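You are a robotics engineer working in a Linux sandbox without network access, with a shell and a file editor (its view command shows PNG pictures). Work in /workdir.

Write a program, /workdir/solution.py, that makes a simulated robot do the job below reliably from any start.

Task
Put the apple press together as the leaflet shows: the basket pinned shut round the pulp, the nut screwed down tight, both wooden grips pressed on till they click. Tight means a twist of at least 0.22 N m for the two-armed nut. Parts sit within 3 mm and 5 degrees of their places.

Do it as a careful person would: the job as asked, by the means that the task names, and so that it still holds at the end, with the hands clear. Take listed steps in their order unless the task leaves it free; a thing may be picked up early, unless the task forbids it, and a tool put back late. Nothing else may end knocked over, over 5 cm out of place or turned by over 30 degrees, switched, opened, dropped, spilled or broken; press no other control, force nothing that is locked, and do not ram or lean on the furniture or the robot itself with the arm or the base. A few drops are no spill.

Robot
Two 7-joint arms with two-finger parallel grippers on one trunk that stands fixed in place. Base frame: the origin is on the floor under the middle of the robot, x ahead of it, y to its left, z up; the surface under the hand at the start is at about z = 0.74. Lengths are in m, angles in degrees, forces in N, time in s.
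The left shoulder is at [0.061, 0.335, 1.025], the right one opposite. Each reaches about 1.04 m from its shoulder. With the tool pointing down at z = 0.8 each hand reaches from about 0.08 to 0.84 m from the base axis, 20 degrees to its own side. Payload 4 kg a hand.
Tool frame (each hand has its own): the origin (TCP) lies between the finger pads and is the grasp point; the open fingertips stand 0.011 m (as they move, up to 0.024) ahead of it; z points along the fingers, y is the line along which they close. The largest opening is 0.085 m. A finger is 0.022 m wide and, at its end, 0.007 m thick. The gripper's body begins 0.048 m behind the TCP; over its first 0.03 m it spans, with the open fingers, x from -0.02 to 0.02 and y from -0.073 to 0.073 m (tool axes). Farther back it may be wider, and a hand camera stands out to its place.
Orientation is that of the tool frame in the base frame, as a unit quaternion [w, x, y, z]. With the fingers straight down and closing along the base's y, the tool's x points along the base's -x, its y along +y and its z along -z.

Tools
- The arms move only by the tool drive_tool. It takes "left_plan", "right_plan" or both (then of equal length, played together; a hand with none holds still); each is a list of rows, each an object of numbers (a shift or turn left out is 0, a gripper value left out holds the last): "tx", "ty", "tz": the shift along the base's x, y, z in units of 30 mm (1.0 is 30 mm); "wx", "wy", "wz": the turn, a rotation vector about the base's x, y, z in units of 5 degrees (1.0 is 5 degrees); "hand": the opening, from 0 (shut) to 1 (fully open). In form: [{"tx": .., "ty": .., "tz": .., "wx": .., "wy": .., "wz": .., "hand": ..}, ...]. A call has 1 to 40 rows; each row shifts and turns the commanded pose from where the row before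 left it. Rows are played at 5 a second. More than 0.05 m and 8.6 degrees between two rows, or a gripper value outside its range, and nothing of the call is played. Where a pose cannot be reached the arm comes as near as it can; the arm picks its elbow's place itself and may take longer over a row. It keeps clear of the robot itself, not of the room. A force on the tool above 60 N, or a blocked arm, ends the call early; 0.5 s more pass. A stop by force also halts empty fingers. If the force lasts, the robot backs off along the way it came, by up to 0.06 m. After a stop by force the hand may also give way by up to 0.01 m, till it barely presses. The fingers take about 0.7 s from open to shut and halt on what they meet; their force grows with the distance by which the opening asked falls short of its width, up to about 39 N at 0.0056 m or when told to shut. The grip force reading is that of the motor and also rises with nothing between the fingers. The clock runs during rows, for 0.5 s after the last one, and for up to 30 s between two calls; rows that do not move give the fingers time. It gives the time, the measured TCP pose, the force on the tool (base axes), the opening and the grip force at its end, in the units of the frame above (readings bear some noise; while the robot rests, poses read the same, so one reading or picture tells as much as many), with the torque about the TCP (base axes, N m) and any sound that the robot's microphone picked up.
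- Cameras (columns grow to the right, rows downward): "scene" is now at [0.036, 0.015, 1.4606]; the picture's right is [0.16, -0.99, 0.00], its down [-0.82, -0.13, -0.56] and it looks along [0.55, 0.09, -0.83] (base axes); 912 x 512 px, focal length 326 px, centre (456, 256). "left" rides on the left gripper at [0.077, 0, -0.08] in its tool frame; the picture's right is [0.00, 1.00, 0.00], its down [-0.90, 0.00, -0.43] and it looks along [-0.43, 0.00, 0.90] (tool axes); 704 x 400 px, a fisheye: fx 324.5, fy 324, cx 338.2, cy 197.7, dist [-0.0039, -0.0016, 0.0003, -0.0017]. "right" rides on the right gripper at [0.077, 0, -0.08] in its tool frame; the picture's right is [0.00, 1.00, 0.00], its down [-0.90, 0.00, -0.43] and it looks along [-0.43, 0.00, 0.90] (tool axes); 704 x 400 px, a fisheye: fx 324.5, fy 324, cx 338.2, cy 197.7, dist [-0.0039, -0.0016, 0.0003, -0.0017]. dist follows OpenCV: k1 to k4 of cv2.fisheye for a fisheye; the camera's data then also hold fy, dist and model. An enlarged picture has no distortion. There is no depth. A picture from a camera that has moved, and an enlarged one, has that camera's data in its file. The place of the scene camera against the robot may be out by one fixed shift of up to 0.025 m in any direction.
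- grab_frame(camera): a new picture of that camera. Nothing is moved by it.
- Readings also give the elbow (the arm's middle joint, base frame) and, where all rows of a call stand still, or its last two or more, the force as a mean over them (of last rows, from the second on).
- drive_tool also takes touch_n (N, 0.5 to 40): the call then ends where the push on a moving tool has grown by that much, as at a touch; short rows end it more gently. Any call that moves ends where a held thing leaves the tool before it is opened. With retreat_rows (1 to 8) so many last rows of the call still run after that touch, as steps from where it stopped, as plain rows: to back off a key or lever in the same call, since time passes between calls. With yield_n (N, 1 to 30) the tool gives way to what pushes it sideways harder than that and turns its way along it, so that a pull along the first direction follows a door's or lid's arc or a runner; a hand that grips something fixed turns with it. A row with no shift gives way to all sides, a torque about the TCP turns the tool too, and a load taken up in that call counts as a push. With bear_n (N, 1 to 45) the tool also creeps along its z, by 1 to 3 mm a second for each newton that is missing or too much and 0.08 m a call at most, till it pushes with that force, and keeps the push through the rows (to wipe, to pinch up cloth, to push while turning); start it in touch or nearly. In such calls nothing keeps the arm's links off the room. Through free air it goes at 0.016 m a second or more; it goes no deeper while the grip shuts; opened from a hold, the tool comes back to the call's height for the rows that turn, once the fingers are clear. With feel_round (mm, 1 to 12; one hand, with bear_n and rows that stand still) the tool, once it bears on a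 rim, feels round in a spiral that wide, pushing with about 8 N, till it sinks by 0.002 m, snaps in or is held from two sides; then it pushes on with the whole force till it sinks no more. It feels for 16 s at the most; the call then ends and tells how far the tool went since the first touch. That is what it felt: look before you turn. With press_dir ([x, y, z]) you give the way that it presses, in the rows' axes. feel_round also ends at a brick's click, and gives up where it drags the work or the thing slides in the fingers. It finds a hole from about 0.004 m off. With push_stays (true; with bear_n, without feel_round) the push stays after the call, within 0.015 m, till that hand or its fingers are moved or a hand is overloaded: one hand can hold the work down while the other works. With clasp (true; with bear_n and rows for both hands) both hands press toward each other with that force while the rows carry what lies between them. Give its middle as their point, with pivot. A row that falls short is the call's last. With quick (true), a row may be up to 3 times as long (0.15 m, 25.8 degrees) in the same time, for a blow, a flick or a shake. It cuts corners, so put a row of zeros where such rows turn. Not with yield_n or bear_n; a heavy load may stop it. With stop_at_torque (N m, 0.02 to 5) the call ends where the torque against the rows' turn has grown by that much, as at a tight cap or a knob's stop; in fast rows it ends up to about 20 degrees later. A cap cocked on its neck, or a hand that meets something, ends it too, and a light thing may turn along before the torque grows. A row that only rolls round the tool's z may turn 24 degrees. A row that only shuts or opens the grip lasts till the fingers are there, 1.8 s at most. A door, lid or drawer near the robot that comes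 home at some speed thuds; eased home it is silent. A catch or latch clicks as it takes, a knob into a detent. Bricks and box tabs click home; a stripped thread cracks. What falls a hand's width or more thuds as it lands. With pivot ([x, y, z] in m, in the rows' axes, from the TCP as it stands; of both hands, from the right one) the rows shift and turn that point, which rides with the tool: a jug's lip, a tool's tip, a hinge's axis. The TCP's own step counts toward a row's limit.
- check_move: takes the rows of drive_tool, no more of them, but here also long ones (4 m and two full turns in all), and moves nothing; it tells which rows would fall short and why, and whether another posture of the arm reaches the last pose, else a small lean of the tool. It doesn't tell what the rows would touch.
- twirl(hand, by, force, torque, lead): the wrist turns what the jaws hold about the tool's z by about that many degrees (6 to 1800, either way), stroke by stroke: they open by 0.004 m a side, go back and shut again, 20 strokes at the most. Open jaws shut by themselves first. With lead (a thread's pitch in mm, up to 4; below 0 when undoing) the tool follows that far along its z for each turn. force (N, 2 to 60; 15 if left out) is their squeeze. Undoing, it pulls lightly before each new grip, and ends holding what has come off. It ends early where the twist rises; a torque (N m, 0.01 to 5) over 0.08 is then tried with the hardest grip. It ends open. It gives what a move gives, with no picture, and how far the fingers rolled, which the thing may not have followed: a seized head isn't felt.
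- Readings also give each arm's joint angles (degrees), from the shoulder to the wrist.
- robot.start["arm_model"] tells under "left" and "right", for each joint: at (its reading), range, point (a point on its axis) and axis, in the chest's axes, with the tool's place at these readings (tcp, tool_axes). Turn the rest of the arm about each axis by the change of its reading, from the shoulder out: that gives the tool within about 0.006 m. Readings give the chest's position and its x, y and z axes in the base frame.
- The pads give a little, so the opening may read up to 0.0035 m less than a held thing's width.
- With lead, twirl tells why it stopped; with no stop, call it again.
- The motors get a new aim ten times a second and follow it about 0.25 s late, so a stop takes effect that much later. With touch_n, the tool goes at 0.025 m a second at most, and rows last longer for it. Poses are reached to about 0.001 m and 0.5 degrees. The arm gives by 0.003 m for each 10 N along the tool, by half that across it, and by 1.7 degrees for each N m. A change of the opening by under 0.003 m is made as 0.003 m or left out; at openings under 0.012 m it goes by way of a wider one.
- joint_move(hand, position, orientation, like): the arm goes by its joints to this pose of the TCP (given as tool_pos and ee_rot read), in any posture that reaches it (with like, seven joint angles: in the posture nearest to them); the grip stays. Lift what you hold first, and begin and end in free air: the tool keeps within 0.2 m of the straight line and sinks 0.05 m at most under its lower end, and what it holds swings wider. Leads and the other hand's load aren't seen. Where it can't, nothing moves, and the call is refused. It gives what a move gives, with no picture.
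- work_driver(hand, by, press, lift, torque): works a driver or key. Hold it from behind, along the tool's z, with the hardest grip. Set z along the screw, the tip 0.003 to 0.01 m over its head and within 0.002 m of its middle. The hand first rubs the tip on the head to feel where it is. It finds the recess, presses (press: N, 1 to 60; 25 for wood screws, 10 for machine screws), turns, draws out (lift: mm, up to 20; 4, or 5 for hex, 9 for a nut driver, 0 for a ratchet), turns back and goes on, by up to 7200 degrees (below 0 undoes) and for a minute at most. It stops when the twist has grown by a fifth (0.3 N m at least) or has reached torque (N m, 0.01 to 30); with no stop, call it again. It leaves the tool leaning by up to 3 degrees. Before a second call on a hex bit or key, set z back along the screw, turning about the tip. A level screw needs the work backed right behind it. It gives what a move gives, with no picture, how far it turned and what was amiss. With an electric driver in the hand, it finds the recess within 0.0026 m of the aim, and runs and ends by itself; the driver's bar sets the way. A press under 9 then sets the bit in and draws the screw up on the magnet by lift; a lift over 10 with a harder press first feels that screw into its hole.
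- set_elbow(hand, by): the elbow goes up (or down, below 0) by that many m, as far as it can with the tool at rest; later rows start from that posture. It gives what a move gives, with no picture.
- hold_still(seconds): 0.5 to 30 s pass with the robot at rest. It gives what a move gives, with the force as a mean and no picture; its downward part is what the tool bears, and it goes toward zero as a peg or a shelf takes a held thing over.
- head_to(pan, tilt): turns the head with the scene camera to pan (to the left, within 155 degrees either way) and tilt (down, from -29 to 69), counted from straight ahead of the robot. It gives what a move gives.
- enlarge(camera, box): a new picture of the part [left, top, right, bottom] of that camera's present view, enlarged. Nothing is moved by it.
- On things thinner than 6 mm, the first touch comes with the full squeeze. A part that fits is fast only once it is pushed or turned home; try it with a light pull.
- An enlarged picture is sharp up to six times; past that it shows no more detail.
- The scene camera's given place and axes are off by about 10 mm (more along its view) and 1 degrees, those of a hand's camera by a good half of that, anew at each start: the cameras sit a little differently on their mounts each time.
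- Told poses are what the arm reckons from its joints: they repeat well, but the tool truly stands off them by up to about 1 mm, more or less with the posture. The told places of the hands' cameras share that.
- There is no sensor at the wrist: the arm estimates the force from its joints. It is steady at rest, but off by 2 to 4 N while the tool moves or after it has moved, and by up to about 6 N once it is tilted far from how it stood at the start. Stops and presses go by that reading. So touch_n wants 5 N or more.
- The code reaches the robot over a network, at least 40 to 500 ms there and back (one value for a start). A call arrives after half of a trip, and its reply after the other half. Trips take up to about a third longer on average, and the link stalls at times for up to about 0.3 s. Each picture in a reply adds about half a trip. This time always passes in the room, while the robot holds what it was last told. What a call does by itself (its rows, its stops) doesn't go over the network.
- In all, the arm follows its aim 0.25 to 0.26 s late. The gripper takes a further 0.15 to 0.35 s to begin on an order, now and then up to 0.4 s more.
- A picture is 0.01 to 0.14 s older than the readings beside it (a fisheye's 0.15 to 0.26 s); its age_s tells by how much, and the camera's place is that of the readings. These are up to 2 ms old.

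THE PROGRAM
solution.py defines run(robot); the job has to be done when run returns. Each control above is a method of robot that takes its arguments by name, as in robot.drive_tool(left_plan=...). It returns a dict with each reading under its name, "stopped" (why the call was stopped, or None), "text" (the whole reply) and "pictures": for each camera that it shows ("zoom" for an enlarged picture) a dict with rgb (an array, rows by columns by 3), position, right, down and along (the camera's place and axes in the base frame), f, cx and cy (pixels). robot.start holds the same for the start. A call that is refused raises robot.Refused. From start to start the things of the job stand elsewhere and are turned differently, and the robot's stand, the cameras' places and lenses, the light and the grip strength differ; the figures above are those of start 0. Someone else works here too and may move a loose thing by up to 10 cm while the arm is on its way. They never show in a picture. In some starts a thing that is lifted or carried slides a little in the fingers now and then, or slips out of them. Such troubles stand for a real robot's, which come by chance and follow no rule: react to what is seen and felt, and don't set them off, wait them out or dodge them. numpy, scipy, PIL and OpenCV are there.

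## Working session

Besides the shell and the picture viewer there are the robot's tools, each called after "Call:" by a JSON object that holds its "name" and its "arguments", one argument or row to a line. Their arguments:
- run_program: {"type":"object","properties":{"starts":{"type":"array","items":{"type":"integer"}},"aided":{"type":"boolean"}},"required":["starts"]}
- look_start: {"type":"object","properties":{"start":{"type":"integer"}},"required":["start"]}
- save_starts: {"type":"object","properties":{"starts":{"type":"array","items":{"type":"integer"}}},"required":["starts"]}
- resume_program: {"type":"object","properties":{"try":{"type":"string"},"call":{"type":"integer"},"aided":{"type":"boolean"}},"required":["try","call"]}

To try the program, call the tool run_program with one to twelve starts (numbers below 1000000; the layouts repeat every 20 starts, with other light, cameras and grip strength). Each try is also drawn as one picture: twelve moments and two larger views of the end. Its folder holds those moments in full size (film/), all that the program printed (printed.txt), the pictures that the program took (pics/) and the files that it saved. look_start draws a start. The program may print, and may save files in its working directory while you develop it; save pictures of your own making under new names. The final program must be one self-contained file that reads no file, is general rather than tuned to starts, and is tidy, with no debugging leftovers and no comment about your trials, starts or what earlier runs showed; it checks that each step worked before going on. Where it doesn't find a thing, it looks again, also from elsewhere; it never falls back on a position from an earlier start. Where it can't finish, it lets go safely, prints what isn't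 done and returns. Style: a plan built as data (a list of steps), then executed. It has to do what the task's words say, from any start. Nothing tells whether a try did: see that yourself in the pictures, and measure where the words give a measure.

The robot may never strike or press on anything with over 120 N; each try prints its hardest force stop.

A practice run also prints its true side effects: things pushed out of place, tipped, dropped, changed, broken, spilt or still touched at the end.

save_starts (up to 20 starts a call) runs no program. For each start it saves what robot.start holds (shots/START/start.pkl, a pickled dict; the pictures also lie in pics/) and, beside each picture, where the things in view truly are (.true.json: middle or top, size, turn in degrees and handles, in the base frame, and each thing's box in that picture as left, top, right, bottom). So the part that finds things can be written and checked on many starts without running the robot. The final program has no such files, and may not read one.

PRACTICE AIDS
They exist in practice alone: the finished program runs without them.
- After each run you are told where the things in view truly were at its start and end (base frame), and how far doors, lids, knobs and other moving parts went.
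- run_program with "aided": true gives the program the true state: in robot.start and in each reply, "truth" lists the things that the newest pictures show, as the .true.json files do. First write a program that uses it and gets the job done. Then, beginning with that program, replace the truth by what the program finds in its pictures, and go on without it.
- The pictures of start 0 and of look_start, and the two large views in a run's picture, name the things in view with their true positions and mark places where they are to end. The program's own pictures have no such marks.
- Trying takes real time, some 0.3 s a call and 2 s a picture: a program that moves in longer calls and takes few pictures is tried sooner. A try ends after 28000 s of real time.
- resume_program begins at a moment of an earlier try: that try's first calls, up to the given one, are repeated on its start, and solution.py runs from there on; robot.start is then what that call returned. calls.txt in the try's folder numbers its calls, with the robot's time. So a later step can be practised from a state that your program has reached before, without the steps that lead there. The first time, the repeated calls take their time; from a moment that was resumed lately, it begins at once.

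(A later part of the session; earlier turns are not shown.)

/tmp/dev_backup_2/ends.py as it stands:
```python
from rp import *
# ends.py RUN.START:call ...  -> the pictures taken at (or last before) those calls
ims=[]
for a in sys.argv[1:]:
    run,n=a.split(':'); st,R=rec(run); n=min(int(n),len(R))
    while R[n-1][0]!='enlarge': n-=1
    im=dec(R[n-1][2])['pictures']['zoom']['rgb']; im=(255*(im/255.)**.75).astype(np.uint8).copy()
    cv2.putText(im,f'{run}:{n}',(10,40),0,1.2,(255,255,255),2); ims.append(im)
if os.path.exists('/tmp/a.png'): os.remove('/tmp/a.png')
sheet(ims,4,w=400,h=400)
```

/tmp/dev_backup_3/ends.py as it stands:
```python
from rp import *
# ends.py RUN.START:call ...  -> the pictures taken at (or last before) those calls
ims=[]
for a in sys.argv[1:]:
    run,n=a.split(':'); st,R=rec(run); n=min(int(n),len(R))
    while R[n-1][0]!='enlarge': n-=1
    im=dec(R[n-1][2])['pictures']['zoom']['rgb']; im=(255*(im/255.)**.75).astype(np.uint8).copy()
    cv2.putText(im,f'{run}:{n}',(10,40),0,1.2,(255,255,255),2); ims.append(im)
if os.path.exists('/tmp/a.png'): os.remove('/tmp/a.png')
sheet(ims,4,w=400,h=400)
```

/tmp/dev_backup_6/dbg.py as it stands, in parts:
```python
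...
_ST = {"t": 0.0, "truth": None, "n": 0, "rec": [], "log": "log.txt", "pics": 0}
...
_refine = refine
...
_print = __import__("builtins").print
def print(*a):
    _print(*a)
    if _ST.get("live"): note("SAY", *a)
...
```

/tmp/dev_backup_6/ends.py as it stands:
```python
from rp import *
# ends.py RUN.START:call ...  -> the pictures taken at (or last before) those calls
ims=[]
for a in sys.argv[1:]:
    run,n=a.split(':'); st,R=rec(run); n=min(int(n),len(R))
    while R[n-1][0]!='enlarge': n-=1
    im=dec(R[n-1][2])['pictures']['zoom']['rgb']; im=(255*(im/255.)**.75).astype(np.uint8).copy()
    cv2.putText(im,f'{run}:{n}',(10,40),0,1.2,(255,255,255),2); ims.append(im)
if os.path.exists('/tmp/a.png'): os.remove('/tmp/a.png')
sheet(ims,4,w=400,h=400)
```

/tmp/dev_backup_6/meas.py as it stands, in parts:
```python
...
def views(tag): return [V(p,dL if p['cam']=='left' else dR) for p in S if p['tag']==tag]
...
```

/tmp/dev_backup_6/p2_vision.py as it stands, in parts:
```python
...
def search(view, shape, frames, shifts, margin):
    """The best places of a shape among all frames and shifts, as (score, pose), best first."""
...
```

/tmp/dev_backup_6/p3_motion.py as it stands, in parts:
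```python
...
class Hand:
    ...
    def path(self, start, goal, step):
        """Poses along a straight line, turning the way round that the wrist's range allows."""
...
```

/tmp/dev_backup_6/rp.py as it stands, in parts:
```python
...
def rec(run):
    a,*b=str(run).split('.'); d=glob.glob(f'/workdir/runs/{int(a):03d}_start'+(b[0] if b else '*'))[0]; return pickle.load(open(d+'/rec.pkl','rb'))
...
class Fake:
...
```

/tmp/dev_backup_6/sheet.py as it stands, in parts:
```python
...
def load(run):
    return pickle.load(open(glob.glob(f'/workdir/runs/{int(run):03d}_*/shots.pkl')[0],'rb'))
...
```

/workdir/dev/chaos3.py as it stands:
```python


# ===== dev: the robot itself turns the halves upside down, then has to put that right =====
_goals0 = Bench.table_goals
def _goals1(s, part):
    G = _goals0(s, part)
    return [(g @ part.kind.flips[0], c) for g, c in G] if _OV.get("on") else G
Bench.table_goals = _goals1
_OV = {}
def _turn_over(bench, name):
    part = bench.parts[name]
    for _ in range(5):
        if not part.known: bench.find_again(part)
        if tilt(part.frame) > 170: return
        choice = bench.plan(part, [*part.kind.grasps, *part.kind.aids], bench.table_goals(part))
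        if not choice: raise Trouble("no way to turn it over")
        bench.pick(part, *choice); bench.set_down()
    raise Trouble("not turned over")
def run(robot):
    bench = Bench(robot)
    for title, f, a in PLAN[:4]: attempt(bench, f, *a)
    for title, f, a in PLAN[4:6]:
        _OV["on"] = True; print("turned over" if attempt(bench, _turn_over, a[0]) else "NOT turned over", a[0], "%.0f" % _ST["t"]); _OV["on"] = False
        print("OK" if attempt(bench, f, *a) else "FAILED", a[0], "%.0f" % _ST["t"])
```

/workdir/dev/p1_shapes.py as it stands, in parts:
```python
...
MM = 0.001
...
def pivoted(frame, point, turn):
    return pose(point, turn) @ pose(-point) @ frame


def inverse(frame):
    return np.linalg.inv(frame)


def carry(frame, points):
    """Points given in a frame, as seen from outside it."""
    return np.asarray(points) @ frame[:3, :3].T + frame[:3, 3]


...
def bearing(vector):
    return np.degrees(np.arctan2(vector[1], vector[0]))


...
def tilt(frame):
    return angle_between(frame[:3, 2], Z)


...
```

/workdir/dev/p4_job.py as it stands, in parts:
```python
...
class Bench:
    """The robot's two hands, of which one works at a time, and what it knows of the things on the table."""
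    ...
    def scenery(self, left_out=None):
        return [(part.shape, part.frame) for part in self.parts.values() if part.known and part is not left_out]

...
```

```bash
cd /workdir/dev; cat > t55.py <<'E'
# every pick of a half: the grasp and how it went
import glob,re,sys,pickle
for run in sys.argv[1:]:
  for d in sorted(glob.glob(f'/workdir/runs/{run}_start*')):
    L=open(d+'/log.txt').read().split('\n'); print('==',d[-11:])
    for i,l in enumerate(L):
        m=re.search(r"> plan (\w+)-eyed half \('(\w)\w+', 'pitch (\d+)', 'wrist (\S+)', 'strain (\S+)'",l)
        if not m: continue
        out=''; j=i+1; feel=None
        while j<len(L) and 'SAY' not in L[j] and '> plan' not in L[j]:
            x=L[j]
            if 'touch_n' in x and feel is None:
                feel=re.search(r'#(\d+) drive . (\[.*?\]) yaw (\S+) lean (\S+)',x); out+='#%s %s y%s l%s %s'%(*feel.groups(),'TOUCH' if 'stopped' in x else '')
                w=re.search(r' w (\S+)',L[j+1]); out+=' w'+(w[1] if w else '?')
            if 'see_load' in x and 'load' not in out: out+=' load'+x.split()[3][0]
            j+=1
        res=L[j].split('SAY')[1][:45] if j<len(L) and 'SAY' in L[j] else ''
        t=[x for x in L[:i] if 'inspect '+m[1] in x and 'True' in x]
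        if 'miss' in res or 'stop' in res or 'shift' in res or "isn't" in res or '-v' in sys.argv: print(l[:6],m[1][0],m[2],'p'+m[3],'wr',m[4],'|',re.sub(' +',' ',t[-1].split('True')[1].split('cpu')[0]) if t else '','|',re.sub(' +',' ',out),'|',res[10:])
E
python t55.py 039
```

```text
== 039_start40
 111.8 b l p45 wr 50 |  | #59 [596.6 277.7 827.4] y-135.8 l45.0 w? loadF | the fingers missed the black-eyed h
 825.9 r l p135 wr -105 |  [623.04 379.33 782.36] tilt 180  | #256 [581.6 420.3 824.3] y84.4 l45.1 w0.0105 loadF | the fingers missed the red-eyed hal
 901.5 r l p135 wr -98 |  [628.15 384.32 782.18] tilt 180  | #275 [581.2 419.3 826.5] y91.6 l45.1 w0.0105 loadF | the fingers missed the red-eyed hal
== 039_start41
 256.1 b l p135 wr -4 |  [641.12 479.32 782.18] tilt 180  | #106 [605.5 421.4 826.4] y-174.8 l44.8 w? loadF | the fingers missed the black-eyed h
 552.5 r l p45 wr 29 |  | #193 [352.3 426. 826.2] y-134.1 l45.3 w0.0099 loadF | the fingers missed the red-eyed hal
 620.9 r l p45 wr 36 |  [363.91 367.4 781.78] tilt 0  | #215 [348.2 422.9 825.4] y-126.3 l45.2 w0.0099 loadT | the left arm was stopped on its way
== 039_start42
 512.3 r l p45 wr 19 |  | #172 [451.6 392.3 825.9] y-152.3 l44.7 w0.01 loadF | the fingers missed the red-eyed hal
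 574.1 r l p45 wr 26 |  [445.7 335.6 782.05] tilt 0  | #190 [450.5 394. 826.3] y-145.4 l45.0 w0.01 loadF | the fingers missed the red-eyed hal
== 039_start44
 105.4 b l p45 wr 32 |  | #59 [643. 261.6 827.1] y-155.6 l45.2 w0.0068 loadF | the fingers missed the black-eyed h
 183.6 b l p45 wr 29 |  [661.41 326.09 782.51] tilt 0  | #82 [642.9 260.4 828. ] y-159.2 l44.8 w? loadF | the fingers missed the black-eyed h
 464.2 b l p135 wr 70 |  [621.36 419.1 782.49] tilt 180  | #161 [660. 362. 825.9] y-108.2 l45.1 w? loadF | the fingers missed the black-eyed h
 679.8 b l p45 wr 113 |  [633.22 422.75 773.62] tilt 90  | #222 [651.9 491.3 814.1] y-51.7 l45.0 w0.0 | the fingers missed the black-eyed h
 938.8 r l p45 wr 53 |  | #294 [444.7 371.4 827.6] y-122.2 l44.9 w0.0092 loadF | the fingers missed the red-eyed hal
 999.2 r l p45 wr 46 |  [469.64 343.96 782.4 ] tilt 0  | #315 [442.8 373. 827.2] y-128.3 l45.2 w0.0092 loadF | the fingers missed the red-eyed hal
1076.5 r l p45 wr -52 |  [464.61 342.77 782.13] tilt 0  | #338 [436.4 317.1 825.6] y125.2 l45.1 w0.0092 loadF | the fingers missed the red-eyed hal
1153.1 r l p45 wr 46 |  [460.34 344.34 782.65] tilt 0  | #359 [434.5 373.1 828. ] y-128.4 l44.9 w0.0092 loadF | the fingers missed the red-eyed hal
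== 039_start45
 293.9 b l p135 wr -100 |  [618.99 338.86 781.52] tilt 179  | #102 [566.8 383.9 825.7] y86.0 l45.3 w? loadF | the fingers missed the black-eyed h
 371.9 b l p135 wr -104 |  [615.81 337.32 782.1 ] tilt 180  | #120 [566.9 384.1 824.7] y82.4 l45.0 w? loadF | the fingers missed the black-eyed h
 447.8 b l p135 wr -85 |  [612.51 334.03 782.24] tilt 180  | #138 [562.3 363.8 825.1] y98.4 l44.8 w0.0105 loadF | the fingers missed the black-eyed h
 591.4 b l p135 wr 83 |  [612.94 338.77 782.22] tilt 180  | #170 [559. 360.3 826.8] y-95.7 l44.5 w0.009 loadF | the fingers missed the black-eyed h
 747.6 b l p45 wr -59 |  [606.28 351.35 774.91] tilt 77  | #211 [580.1 284.8 779.4] y116.2 l33.4 w0.0094 loadF | the fingers missed the black-eyed h
 915.5 b l p25 wr 42 |  [614.35 359.93 782.54] tilt 0  | #252 [586.6 376.4 830.3] y-133.6 l24.7 w0.0097 loadT | the black-eyed half has shifted in 
1087.5 r l p135 wr 49 |  [614.89 366.56 775.95] tilt 88  | #294 [542.5 362.8 766.9] y-128.0 l48.2 w0.0094 loadF | the fingers missed the red-eyed hal
== 039_start46
 106.5 b l p45 wr 37 |  | #57 [554.1 247.3 827.2] y-153.2 l45.1 w0.0099 loadF | the fingers missed the black-eyed h
 326.7 b l p135 wr -107 |  [639.14 479.95 781.95] tilt 180  |  | the black-eyed half isn't where it 
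== 039_start47
 527.7 r l p45 wr -130 |  [400.09 356.22 783.13] tilt 0  | #189 [376.9 411.7 827.9] y63.2 l45.1 w0.0101 loadF | the fingers missed the red-eyed hal
 606.4 r l p45 wr -123 |  [403.89 361.06 782.87] tilt 0  | #211 [374.5 411.6 827.6] y70.9 l45.2 w0.0101 loadF | the fingers missed the red-eyed hal
 671.8 r l p45 wr -115 |  [408.16 365.44 782.48] tilt 0  | #234 [371.5 412.1 827.4] y78.5 l45.2 w0.0101 loadF | the fingers missed the red-eyed hal
 760.2 r l p45 wr 45 |  [411.47 371.15 782.81] tilt 0  | #254 [461.5 343.3 827.6] y-133.6 l45.1 w0.0087 loadF | the fingers missed the red-eyed hal
 834.6 r l p45 wr 53 |  [408.45 361.98 782.75] tilt 0  | #274 [461.7 341.6 827.5] y-125.9 l45.2 w0.0092 loadF | the fingers missed the red-eyed hal
 902.8 r l p25 wr -15 |  [407.69 353.9 782.37] tilt 0  | #293 [403.2 322.3 829.7] y162.4 l25.3 w0.0095 loadT | the left arm was stopped on its way
== 039_start49
 504.2 r l p45 wr 120 |  | #173 [371.6 288.4 827.2] y-68.2 l44.7 w0.01 loadF | the fingers missed the red-eyed hal
 585.2 r l p45 wr 114 |  [404.12 336.53 781.95] tilt 0  | #194 [370.4 287.5 827.2] y-74.3 l45.1 w0.01 loadF | the fingers missed the red-eyed hal
 665.3 r l p45 wr -45 |  [407.72 332.55 782.08] tilt 0  | #213 [454.8 364.9 825.8] y139.8 l45.2 w0.0092 loadF | the fingers missed the red-eyed hal
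 725.9 r l p45 wr -54 |  [406.57 342.8 782.17] tilt 0  | #232 [458.1 367.7 827.5] y131.3 l45.3 w0.0088 loadF | the fingers missed the red-eyed hal
 969.7 r l p135 wr 100 |  [620.08 379.51 782.09] tilt 180  | #295 [572.5 330.8 825.7] y-80.3 l45.0 w? loadF | the fingers missed the red-eyed hal
```

```bash
cd /workdir/dev; grep -n "was stopped\|joint_move" -B7 ../runs/039_start41/log.txt | grep -v "fit #" | head -24 | cut -c1-420; echo; grep -n "joint_move" -B9 ../runs/039_start44/log.txt | grep -v "fit #" | head -12 | cut -c1-300;  echo; grep -n "was stopped" -B6 ../runs/039_start47/log.txt | grep -v "fit #" | head -12 | cut -c1-420
```

```text
560- 650.3   > see_load True [ 18.55 -56.35  86.69] cpu 1.9
561- 654.3     #218 drive l [348.2 423.3 840.8] yaw -126.3 lean 45.0 F [-1.8, 0.2, -1.1] w 0.0099 j7 -43.5  
562- 661.7     #219 drive l [ 419.6  600.  1119. ] yaw -149.9 lean 0.6 F [0.3, -0.2, 0.2] w 0.0099 j7 -13.0  
563- 669.8     #220 drive l [606.3 420.  815.7] yaw -51.8 lean 48.2 F [0.8, -2.4, 2.5] w 0.0099 j7 -175.2  ['left hand out of reach, approached as far as the arm can: row 32 (row 32: joint 1, 7 at its end (1 is at the shoulder); short by 0.009 m and 4.0 degre']
564: 669.8 SAY Setback: the left arm was stopped on its way.
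565- 677.7     #221 drive l [ 420.5  599.3 1121.3] yaw -149.9 lean 0.0 F [0.5, -0.4, 0.1] w 0.0099 j7 -27.1  
566: 677.7 SAY Setback: joint_move was refused: it found no way there; nothing moved.
567- 679.4     #222 drive l [ 420.3  600.1 1119. ] yaw -149.9 lean 0.1 F [-0.3, -0.6, 0.4] w 0.0099 j7 -27.1  
568: 679.4 SAY Setback: joint_move was refused: it found no way there; nothing moved.
569- 681.1     #223 drive l [ 420.3  600.4 1120.6] yaw -150.3 lean 0.0 F [-0.3, -0.8, -0.4] w 0.0099 j7 -26.6  
570: 681.1 SAY Setback: joint_move was refused: it found no way there; nothing moved.
571- 682.8     #224 drive l [ 419.7  600.2 1119.6] yaw -149.9 lean 0.2 F [0.5, 0.1, 0.3] w 0.0099 j7 -27.1  
572: 682.8 SAY Setback: joint_move was refused: it found no way there; nothing moved.
573- 682.8 SAY NOT turned over red-eyed half 683
574- 684.5     #225 drive l [ 419.5  600.3 1120.3] yaw -149.9 lean 0.4 F [0.2, 0.3, 0.1] w 0.0099 j7 -27.1  
575: 684.5 SAY Setback: joint_move was refused: it found no way there; nothing moved.
576- 686.1     #226 drive l [ 420.   599.2 1119.8] yaw -149.9 lean 0.2 F [-0.6, -0.2, 0.3] w 0.0099 j7 -27.1  
577: 686.1 SAY Setback: joint_move was refused: it found no way there; nothing moved.
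578- 687.8     #227 drive l [ 420.4  600.6 1120.2] yaw -150.5 lean 0.3 F [-0.2, -0.3, -0.2] w 0.0099 j7 -26.5  
579: 687.8 SAY Setback: joint_move was refused: it found no way there; nothing moved.
580- 689.5     #228 drive l [ 420.6  599.6 1119.8] yaw -149.9 lean 0.4 F [0.0, -0.2, -0.2] w 0.0099 j7 -27.2  
581: 689.5 SAY Setback: joint_move was refused: it found no way there; nothing moved.
582- 691.2     #229 drive l [ 419.2  600.3 1120.2] yaw -149.9 lean 0.3 F [0.6, 0.0, -0.9] w 0.0099 j7 -27.0  
583: 691.2 SAY Setback: joint_move was refused: it found no way there; nothing moved.

1114-1261.9   > see_load True [ 18.17 -57.62  86.88] cpu 1.3
1115-1265.4     #385 drive l [469.6 399.1 841.6] yaw -154.5 lean 45.1 F [-0.1, -0.8, -1.7] w 0.01 j7 -26.6  
1116-1272.8     #386 drive l [ 418.4  600.4 1119.4] yaw -149.9 lean 0.2 F [-1.1, -1.5, -1.1] w 0.01 j7 -3.8  
1117:1272.8 SAY Setback: joint_move was refused: it found no way there; nothing moved.
1118-1274.6     #387 drive l [ 419.4  599.4 1120.1] yaw -149.9 lean 0.2 F [-0.6, -2.2, -1.3] w 0.01 j7 -4.0  
1119:1274.6 SAY Setback: joint_move was refused: it found no way there; nothing moved.
1120-1274.6 SAY NOT turned over red-eyed half 1275
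1121-1276.3     #388 drive l [ 420.2  600.9 1119.7] yaw -149.9 lean 0.5 F [-1.5, -0.8, -0.3] w 0.01 j7 -4.3  
1122:1276.3 SAY Setback: joint_move was refused: it found no way there; nothing moved.
1123-1278.0     #389 drive l [ 419.9  599.4 1120.5] yaw -150.2 lean 0.3 F [-0.6, -0.6, -1.5] w 0.01 j7 -3.8  
1124:1278.0 SAY Setback: joint_move was refused: it found no way there; nothing moved.
1125-1279.8     #390 drive l [ 419.9  599.4 1120.1] yaw -150.2 lean 0.3 F [-0.9, -1.0, -1.4] w 0.01 j7 -3.8  

799- 925.8     #293 drive l [403.2 322.3 829.7] yaw 162.4 lean 25.3 F [1.7, -1.1, 0.6] w 0.0288 j7 -36.4 {'touch_n': 6} 
800- 927.2     #294 drive l [403.2 322.2 829.8] yaw 162.4 lean 25.3 F [1.3, -2.0, 0.9] w 0.0095 j7 -36.3  
802- 927.2   > see_load True [60.45  6.22 89.55] cpu 0.4
803- 929.6     #296 drive l [403.3 322.7 844.3] yaw 162.4 lean 25.2 F [0.2, 0.3, -2.3] w 0.0095 j7 -35.8  
804- 934.5     #297 drive l [ 444.4  151.9 1028. ] yaw 98.5 lean 21.4 F [-0.2, -1.1, -0.4] w 0.0095 j7 4.3  ['left hand out of reach, approached as far as the arm can: row 20 (row 20: joint 1, 6 at its end (1 is at the shoulder); short by 0.005 m and 1.0 degre']
805: 934.5 SAY Setback: the left arm was stopped on its way.
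```

```bash
cd /workdir/dev; cat > t56.py <<'E'
from rp import *
for run,lo,hi in (('39.41',190,224),('39.44',380,388),('39.47',289,301)):
    st,R=rec(run); print(run)
    for i,(n,k,r) in enumerate(R[lo:hi],lo+1):
        if 'left_joint angles' in r and 'left_plan' in k and len(k['left_plan'])>5 or n=='joint_move': print(' ',i,n[:5],r['left_joint angles'],np.round(r['left_elbow'],2),np.round(r['left_tool_pos'],2))
print({j:(x['range']) for j,x in enumerate(st['arm_model']['left']['joints'])} if 'joints' in st['arm_model']['left'] else st['arm_model']['left'])
for d in sorted(glob.glob('/workdir/runs/03[4-9]*/rec.pkl')):
    L=open(os.path.dirname(d)+'/log.txt').read()
    if ' joint ' not in L: continue
    st,R=pickle.load(open(d,'rb'))
    for i,(n,k,r) in enumerate(R):
        if n=='joint_move':
            h=k['hand']; q=next(x[2] for x in R[:i][::-1] if h+'_joint angles' in x[2]); print(d[14:25],i+1,h[0],q[h+'_joint angles'],'->',r[h+'_joint angles'],'w',r[h+'_grip_width'])
E
python t56.py 2>&1 | cut -c1-220 | head -70; python ends.py 39.40:61 39.40:258 39.41:195 39.42:174 39.44:61 39.44:296 39.45:140 39.49:215
```

```text
39.41
  193 drive [-4.3, 57.1, 43.8, 93.9, -33.4, 93.0, 17.2] [0.41 0.36 1.25] [0.35 0.43 0.83]
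  197 drive [-8.1, 55.8, 44.3, 82.1, -31.0, 103.4, 13.3] [0.41 0.39 1.26] [0.39 0.46 0.88]
  198 drive [29.6, -23.3, 21.7, 117.2, 12.5, 70.9, -16.9] [-0.08  0.42  1.41] [0.3  0.36 1.08]
  206 drive [61.7, -46.4, 88.4, 122.8, 15.2, 56.3, 30.1] [-0.07  0.6   1.32] [0.32 0.46 0.96]
  208 drive [122.3, -26.2, 110.1, 104.8, 24.3, 74.6, -19.8] [0.17 0.48 1.41] [0.4  0.37 0.98]
  210 drive [103.0, -28.2, 114.7, 71.6, 25.2, 95.2, -12.9] [0.12 0.52 1.4 ] [0.42 0.6  1.12]
  212 drive [117.8, -57.6, 132.0, 85.2, 13.8, 90.6, -41.5] [0.24 0.64 1.25] [0.38 0.47 0.88]
  215 drive [117.6, -59.0, 133.8, 97.3, 14.8, 77.7, -43.2] [0.24 0.64 1.25] [0.35 0.42 0.83]
  218 drive [117.1, -57.4, 132.8, 97.2, 14.0, 79.2, -43.5] [0.23 0.64 1.25] [0.35 0.42 0.84]
  219 drive [103.7, -28.4, 115.3, 71.3, 25.3, 95.5, -13.0] [0.12 0.52 1.4 ] [0.42 0.6  1.12]
  220 drive [175.2, -64.5, 147.1, 73.6, 70.3, 90.7, -175.2] [0.44 0.34 1.21] [0.61 0.42 0.82]
  221 drive [99.7, -39.9, 90.7, 71.4, 41.2, 103.7, -27.1] [0.12 0.59 1.35] [0.42 0.6  1.12]
39.44
  382 drive [147.7, -66.2, 144.8, 64.3, 16.2, 100.4, -26.7] [0.39 0.52 1.2 ] [0.47 0.4  0.83]
  385 drive [147.5, -65.2, 144.0, 63.8, 16.2, 102.0, -26.6] [0.39 0.52 1.2 ] [0.47 0.4  0.84]
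  386 drive [112.1, -22.2, 135.6, 71.7, 15.2, 91.9, -3.8] [0.13 0.47 1.42] [0.42 0.6  1.12]
39.47
  290 drive [146.9, -58.9, 105.4, 92.4, 45.0, 96.6, -32.5] [0.37 0.51 1.25] [0.43 0.31 0.89]
  293 drive [144.9, -63.2, 108.5, 101.6, 49.5, 88.3, -36.4] [0.37 0.53 1.22] [0.4  0.32 0.83]
  296 drive [144.5, -61.9, 107.4, 101.0, 48.2, 89.6, -35.8] [0.37 0.53 1.23] [0.4  0.32 0.84]
  297 drive [175.3, -54.0, 89.4, 80.3, 56.5, 117.4, 4.3] [0.4  0.35 1.28] [0.44 0.15 1.03]
  298 drive [175.4, -48.1, 93.2, 75.8, 52.7, 117.6, 10.0] [0.37 0.34 1.31] [0.44 0.15 1.06]
  300 drive [99.7, -35.8, 97.7, 71.8, 36.3, 100.1, -22.7] [0.11 0.57 1.37] [0.42 0.6  1.12]
{'at': [4.72, 17.39, -30.74, 77.61, 8.82, 87.46, 145.32], 'range': [[-175.0, 175.0], [-126.0, 126.0], [-175.0, 175.0], [2.0, 145.0], [-175.0, 175.0], [-117.0, 117.0], [-175.0, 175.0]], 'point': [[0.06, 0.33, -0.1284], [0
034_start15 372 l [-175.3, -36.1, -93.6, 70.7, -38.3, 103.9, 47.6] -> [-31.3, 18.6, 9.0, 70.5, -3.1, 91.1, 9.8] w 0.0851
034_start5/ 143 r [-159.8, -29.5, -103.2, 73.5, -29.2, 97.9, 30.3] -> [-17.9, 15.5, 4.4, 74.7, -1.5, 89.9, 1.9] w 0.0851
034_start5/ 414 r [-159.2, -30.6, -100.8, 73.4, -30.6, 98.8, 31.1] -> [-18.2, 15.4, 3.6, 74.8, -0.9, 89.9, 1.6] w 0.0851
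034_start5/ 543 r [-159.7, -30.0, -102.5, 73.2, -29.5, 98.5, 30.5] -> [-18.3, 15.4, 3.4, 74.7, -1.0, 89.9, 1.6] w 0.0851
034_start7/ 266 r [-159.5, -30.9, -100.6, 73.1, -30.8, 99.4, 31.7] -> [-16.9, 15.7, 5.4, 74.3, -1.5, 90.3, 2.0] w 0.0853
034_start7/ 317 l [-175.6, -40.7, -86.6, 69.6, -43.7, 107.8, 46.2] -> [-32.1, 18.9, 7.6, 70.0, -2.5, 91.5, 9.4] w 0.0853
035_start42 219 r [-160.2, -29.3, -104.3, 73.0, -28.6, 98.1, 29.5] -> [-18.1, 15.6, 3.8, 74.5, -1.1, 90.1, 1.9] w 0.0852
035_start44 175 l [-74.1, 34.3, -74.2, 68.5, -146.4, -99.3, 159.1] -> [-29.7, 18.7, 11.1, 70.4, -3.5, 91.2, 10.1] w 0.0848
035_start44 188 l [-75.3, 43.8, -92.6, 68.7, -133.5, -106.9, 148.8] -> [-31.0, 18.5, 9.0, 70.6, -2.8, 90.9, 9.4] w 0.0
035_start45 174 l [-172.2, -37.1, -91.2, 72.0, -38.4, 103.4, 47.3] -> [-31.3, 18.5, 8.8, 70.4, -2.9, 91.1, 9.5] w 0.085
035_start46 157 r [-158.9, -31.4, -99.4, 73.1, -31.2, 99.5, 32.3] -> [-17.6, 15.2, 4.6, 74.9, -1.4, 89.6, 1.9] w 0.0851
035_start46 245 r [-162.5, -26.3, -111.5, 73.2, -24.4, 95.9, 26.3] -> [-17.2, 15.5, 4.9, 74.7, -1.3, 89.9, 2.1] w 0.0851
035_start46 385 r [-162.3, -26.4, -111.0, 73.4, -24.6, 96.0, 26.4] -> [-18.0, 15.6, 4.0, 74.5, -1.1, 90.1, 1.8] w 0.0851
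035_start47 258 l [106.1, -25.9, 122.0, 71.5, 21.9, 93.7, -9.9] -> [-29.3, 18.8, 11.4, 70.3, -3.4, 91.3, 10.3] w 0.0848
035_start47 289 l [99.8, -43.5, 84.8, 71.6, 45.5, 106.6, -30.5] -> [-30.6, 18.6, 10.0, 70.4, -3.5, 91.2, 10.0] w 0.0848
035_start47 317 l [5.0, 31.2, 77.5, 71.7, -30.8, 99.4, 34.6] -> [-30.7, 18.8, 9.9, 70.2, -3.4, 91.4, 9.9] w 0.0848
035_start48 162 r [-159.5, -31.4, -99.7, 73.0, -31.7, 99.7, 32.5] -> [-18.2, 15.3, 3.8, 74.9, -1.2, 89.7, 1.8] w 0.0853
035_start48 254 r [-161.9, -27.6, -108.5, 73.1, -26.4, 96.9, 27.9] -> [-17.7, 15.3, 4.4, 74.9, -1.3, 89.7, 1.8] w 0.0853
035_start48 382 r [-159.6, -30.4, -101.6, 72.9, -29.9, 98.9, 31.1] -> [-18.0, 15.4, 4.1, 74.8, -1.3, 89.7, 1.8] w 0.0853
035_start49 280 r [-158.8, -32.0, -98.0, 73.1, -32.3, 100.0, 33.2] -> [-17.4, 15.4, 4.4, 74.8, -0.9, 89.7, 1.7] w 0.0852
035_start49 440 r [-161.3, -27.5, -107.9, 73.6, -26.6, 96.5, 28.2] -> [-17.4, 15.5, 4.7, 74.6, -1.2, 90.0, 1.8] w 0.0852
035_start49 675 r [-159.1, -31.3, -99.5, 73.2, -31.3, 99.4, 32.3] -> [-18.0, 15.4, 4.2, 74.6, -1.4, 90.0, 2.2] w 0.0852
035_start50 163 r [-161.0, -28.6, -106.4, 72.9, -27.4, 97.9, 28.5] -> [-17.7, 15.4, 4.5, 74.7, -1.5, 89.9, 2.1] w 0.085
035_start50 207 l [-175.2, -40.1, -87.5, 69.4, -42.0, 106.5, 45.0] -> [-31.3, 18.7, 8.7, 70.2, -2.7, 91.2, 9.5] w 0.085
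035_start50 255 r [-162.7, -25.7, -112.7, 73.6, -23.5, 95.2, 25.4] -> [-17.3, 15.4, 4.8, 74.7, -1.2, 89.9, 1.8] w 0.085
035_start50 396 r [-162.6, -26.3, -111.7, 73.0, -24.3, 95.9, 25.7] -> [-17.8, 15.3, 4.5, 75.0, -1.5, 89.6, 1.9] w 0.085
035_start51 177 r [-30.4, 16.3, -13.9, 74.0, 4.0, 90.1, -2.8] -> [-17.7, 15.5, 4.2, 74.6, -1.0, 89.9, 1.9] w 0.0354
035_start51 181 r [-7.7, 15.2, 18.0, 75.6, -4.7, 89.5, 5.4] -> [-15.9, 15.5, 6.6, 74.8, -1.5, 89.9, 2.5] w 0.0354
035_start51 360 r [-159.8, -29.6, -103.2, 73.3, -29.1, 98.1, 30.4] -> [-17.4, 15.4, 4.8, 74.8, -1.3, 89.8, 1.9] w 0.0847
035_start51 407 l [-175.5, -36.4, -93.5, 70.5, -37.8, 103.0, 41.1] -> [-31.7, 18.6, 8.2, 70.3, -2.7, 91.2, 9.7] w 0.0847
037_start42 273 r [-50.0, 20.6, -44.4, 73.4, 14.0, 91.4, -12.0] -> [-17.1, 15.3, 5.2, 74.9, -1.5, 89.8, 2.1] w 0.0352
037_start43 251 r [-157.9, -34.4, -93.8, 73.2, -34.7, 101.8, 35.1] -> [-18.7, 15.7, 2.9, 74.4, -0.8, 90.1, 1.5] w 0.0852
037_start43 265 l [-175.6, -39.4, -88.7, 69.8, -41.5, 106.3, 44.2] -> [-31.8, 18.6, 8.0, 70.3, -2.5, 91.2, 9.1] w 0.0852
037_start48 164 r [-24.3, 15.9, -5.0, 74.3, 1.4, 90.2, -0.3] -> [-18.3, 15.7, 3.5, 74.3, -0.9, 90.4, 1.9] w 0.0351
037_start48 168 r [-4.9, 15.7, 22.4, 75.1, -6.0, 90.3, 6.7] -> [-16.5, 15.4, 6.0, 74.9, -1.7, 89.8, 2.5] w 0.0351
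037_start49 506 l [119.1, -20.7, 147.3, 70.7, 11.0, 91.8, 0.0] -> [-29.8, 18.5, 10.9, 70.8, -3.3, 90.8, 10.1] w 0.0852
037_start51 149 r [-27.4, 15.7, -9.1, 74.6, 2.0, 89.6, -1.2] -> [-17.8, 15.5, 4.4, 74.6, -1.3, 90.0, 2.1] w 0.0347
037_start51 153 r [-14.3, 15.3, 9.7, 74.9, -2.9, 89.8, 3.7] -> [-17.1, 15.5, 5.3, 74.6, -1.6, 90.1, 2.3] w 0.0347
037_start51 217 l [-175.2, -37.2, -91.9, 70.7, -38.6, 103.7, 42.0] -> [-32.2, 18.8, 7.4, 70.0, -2.4, 91.5, 9.3] w 0.0853
039_start41 112 l [2.8, 28.4, 70.1, 71.5, 153.2, -97.4, -148.7] -> [-29.5, 18.8, 11.6, 70.2, -3.9, 91.4, 10.4] w 0.0292
039_start45 277 l [-3.0, 23.5, 55.1, 71.7, 160.9, -94.0, -155.7] -> [-31.8, 18.6, 7.8, 70.3, -2.3, 91.2, 9.2] w 0.0218
039_start45 572 r [-160.1, -29.4, -103.6, 73.2, -29.1, 98.1, 30.4] -> [-17.1, 15.6, 4.8, 74.6, -1.0, 89.9, 1.7] w 0.085
039_start45 808 l [106.9, -24.4, 124.9, 72.0, 20.0, 92.9, -8.0] -> [-30.6, 18.5, 9.7, 70.5, -3.0, 91.0, 9.8] w 0.085
039_start45 947 l [105.5, -26.4, 120.3, 71.2, 22.7, 94.3, -10.4] -> [-29.5, 18.8, 11.6, 70.3, -3.8, 91.4, 10.5] w 0.085
039_start47 229 l [-174.5, -39.8, -87.2, 70.4, -41.9, 106.6, 44.8] -> [-31.7, 18.8, 8.3, 70.1, -2.8, 91.4, 9.4] w 0.0848
```

View /tmp/a.png

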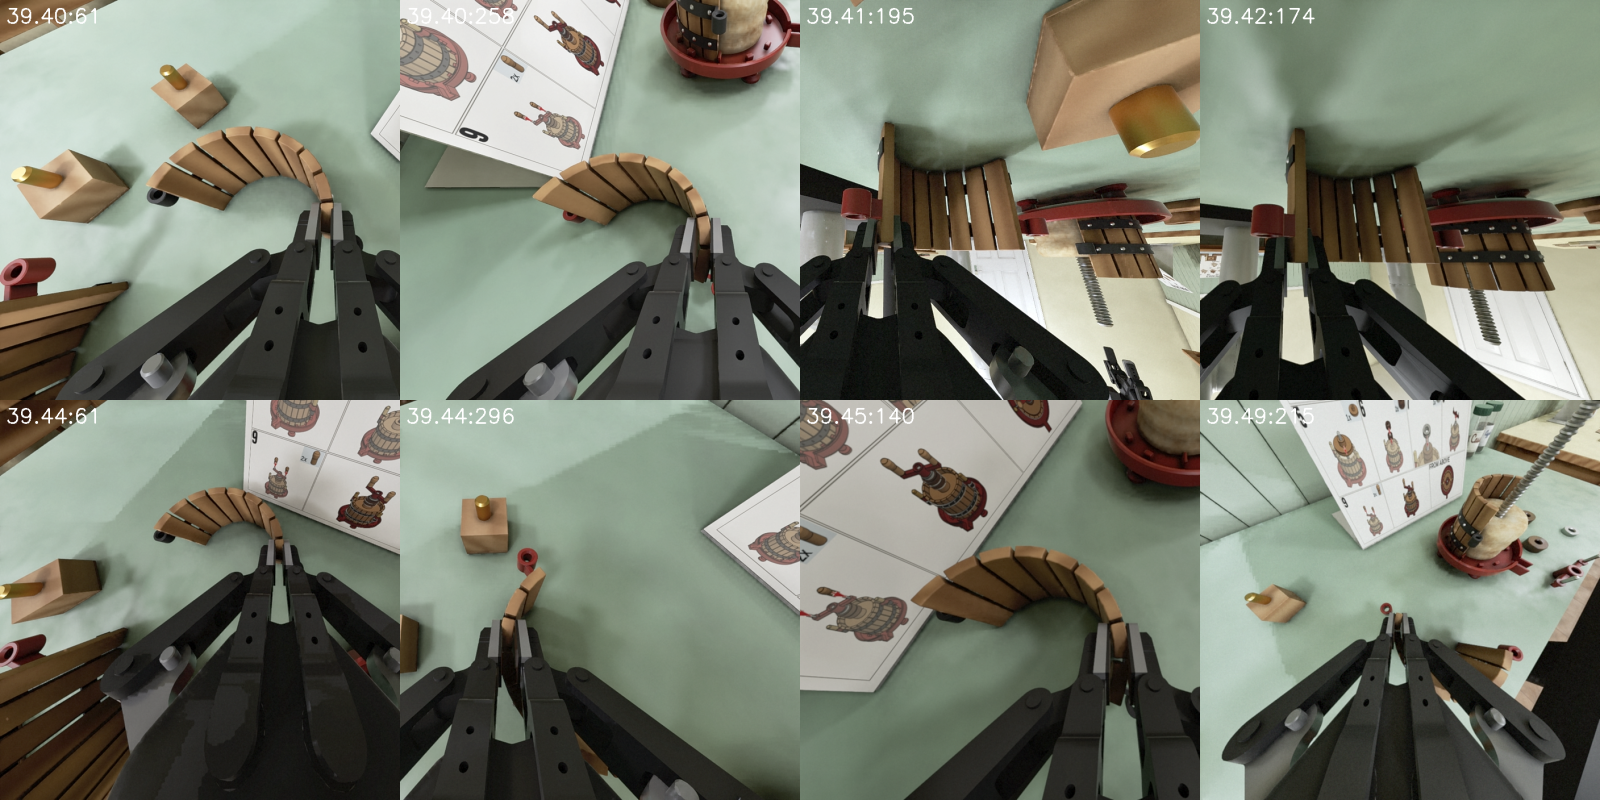

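```bash
cd /workdir/dev; cat > t57.py <<'E'
from rp import *
from rp import _refine,_ST
from multiprocessing import Pool
def one(run):
    out=[]
    sl=Bench.see_load
    def spy(s):
        hand,part=s.hand,s.hand.load; F=part.frame.copy(); hold=hand.hold.copy(); n0=len(FITS)
        r=sl(s)
        if 'half' in part.name and abs(180-tilt(inverse(hold))-25)>3:
            v=FITS[n0]; tip=carry(hand.tool,.015*Z)
            fs=[(a,_refine([v],part.shape,pivoted(F,tip,a*F[:3,2]),(3,1,3,3,6,3),axes=hand.tool,blockers=s.scenery(part))) for a in range(-16,17,4)]
            a,f=max(fs,key=lambda x:x[1].quality)
            d=Rotation.from_matrix((inverse(F)@f.frame)[:3,:3]).as_rotvec(degrees=True); T=inverse(hold)
            out.append('%s #%d %s tilt%3.0f at%4.0f z%3.0f dir%s w%.1f | q %.2f turn %s | %s'%(run,_ST['n'],r,tilt(F),bearing(carry(T,.024*Z)),carry(T,.024*Z)[2]/MM,T[:3,2].round(1),hand.opening/MM,f.quality,d.round(0),' '.join('%.0f'%(10*x[1].quality) for x in fs)))
        return r
    Bench.see_load=spy; FITS=[]
    open(_ST['log'],'w'); _ST.update(n=0,rec=[],hook=lambda views,*a:FITS.append(views[0]))
    try: run_(Fake(run,420))
    except Stop as e: out.append(str(e))
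    return out
src=''.join(open('/workdir/dev/'+f).read() for f in ('p1_shapes.py','p2_vision.py','p3_motion.py','p4_job.py','chaos3.py','dbg.py'))
exec(src); run_=run
with Pool(2,maxtasksperchild=1) as P:
    for o in P.imap(one,sys.argv[1:]): _print('\n'.join(o))
E
time OMP_NUM_THREADS=1 python t57.py 39.40 39.44 39.45 39.49 2>&1 | grep -v "Setback\|turned\|^OK\|FAILED" | cut -c1-200
```

```text
Shell command timed out.
Tool interaction exceeded 880.0 seconds.
```

```bash

```

```text
(no output)
```

```bash
cd /workdir/dev; pkill -f t57.py; python - <<'E'
t=open('t57.py').read()
i=t.index('with Pool(')
open('t57.py','w').write(t[:i].replace('Fake(run,420)','Fake(run,int(sys.argv[2]))')+"_print('\\n'.join(one(sys.argv[1])))\n")
E
(OMP_NUM_THREADS=1 timeout 500 python t57.py 39.44 340 > /tmp/o44.txt 2>&1 &) ; OMP_NUM_THREADS=1 timeout 500 python t57.py 39.45 215 > /tmp/o45.txt 2>&1; sleep 45; cat /tmp/o45.txt /tmp/o44.txt | grep -v "Setback\|turned\|^OK\|FAILED" | cut -c1-200
```

```text
39.45 #60 True tilt  0 at  75 z 70 dir[ 0.7 -0.1 -0.7] w6.6 | q 0.90 turn [-0.  0.  3.] | 3 2 6 5 9 9 3 6 4
39.45 #81 True tilt 90 at  78 z 15 dir[ 0.7 -0.1  0.7] w7.0 | q 0.88 turn [1. 0. 0.] | 5 5 4 9 9 9 3 6 6
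39.45 #104 False tilt180 at  76 z 14 dir[ 0.7 -0.1  0.7] w6.6 | q 0.88 turn [ 1. -0.  3.] | 4 3 5 6 6 9 3 5 5
39.45 #122 False tilt180 at  76 z 16 dir[ 0.7 -0.1  0.7] w6.6 | q 0.88 turn [ 1. -0.  4.] | 4 3 6 5 4 9 4 5 5
39.45 #140 False tilt180 at  56 z 15 dir[ 0.6 -0.4  0.7] w10.5 | q 0.94 turn [ 1. -1. -6.] | 6 5 9 9 3 5 3 2 3
39.45 #172 False tilt180 at  84 z 15 dir[-0.7  0.1  0.7] w9.0 | q 0.87 turn [ 0. -0.  8.] | 2 3 4 3 5 4 9 6 4
39.45 #190 True tilt180 at  84 z 14 dir[-0.7  0.1  0.7] w9.0 | q 0.87 turn [-0. -1.  8.] | 2 3 3 4 5 3 9 6 5
39.45 #213 False tilt 77 at  81 z 71 dir[-0.7  0.1 -0.7] w9.4 | q 0.72 turn [ 0. -2.  9.] | 3 3 4 3 5 3 6 7 4
end
```

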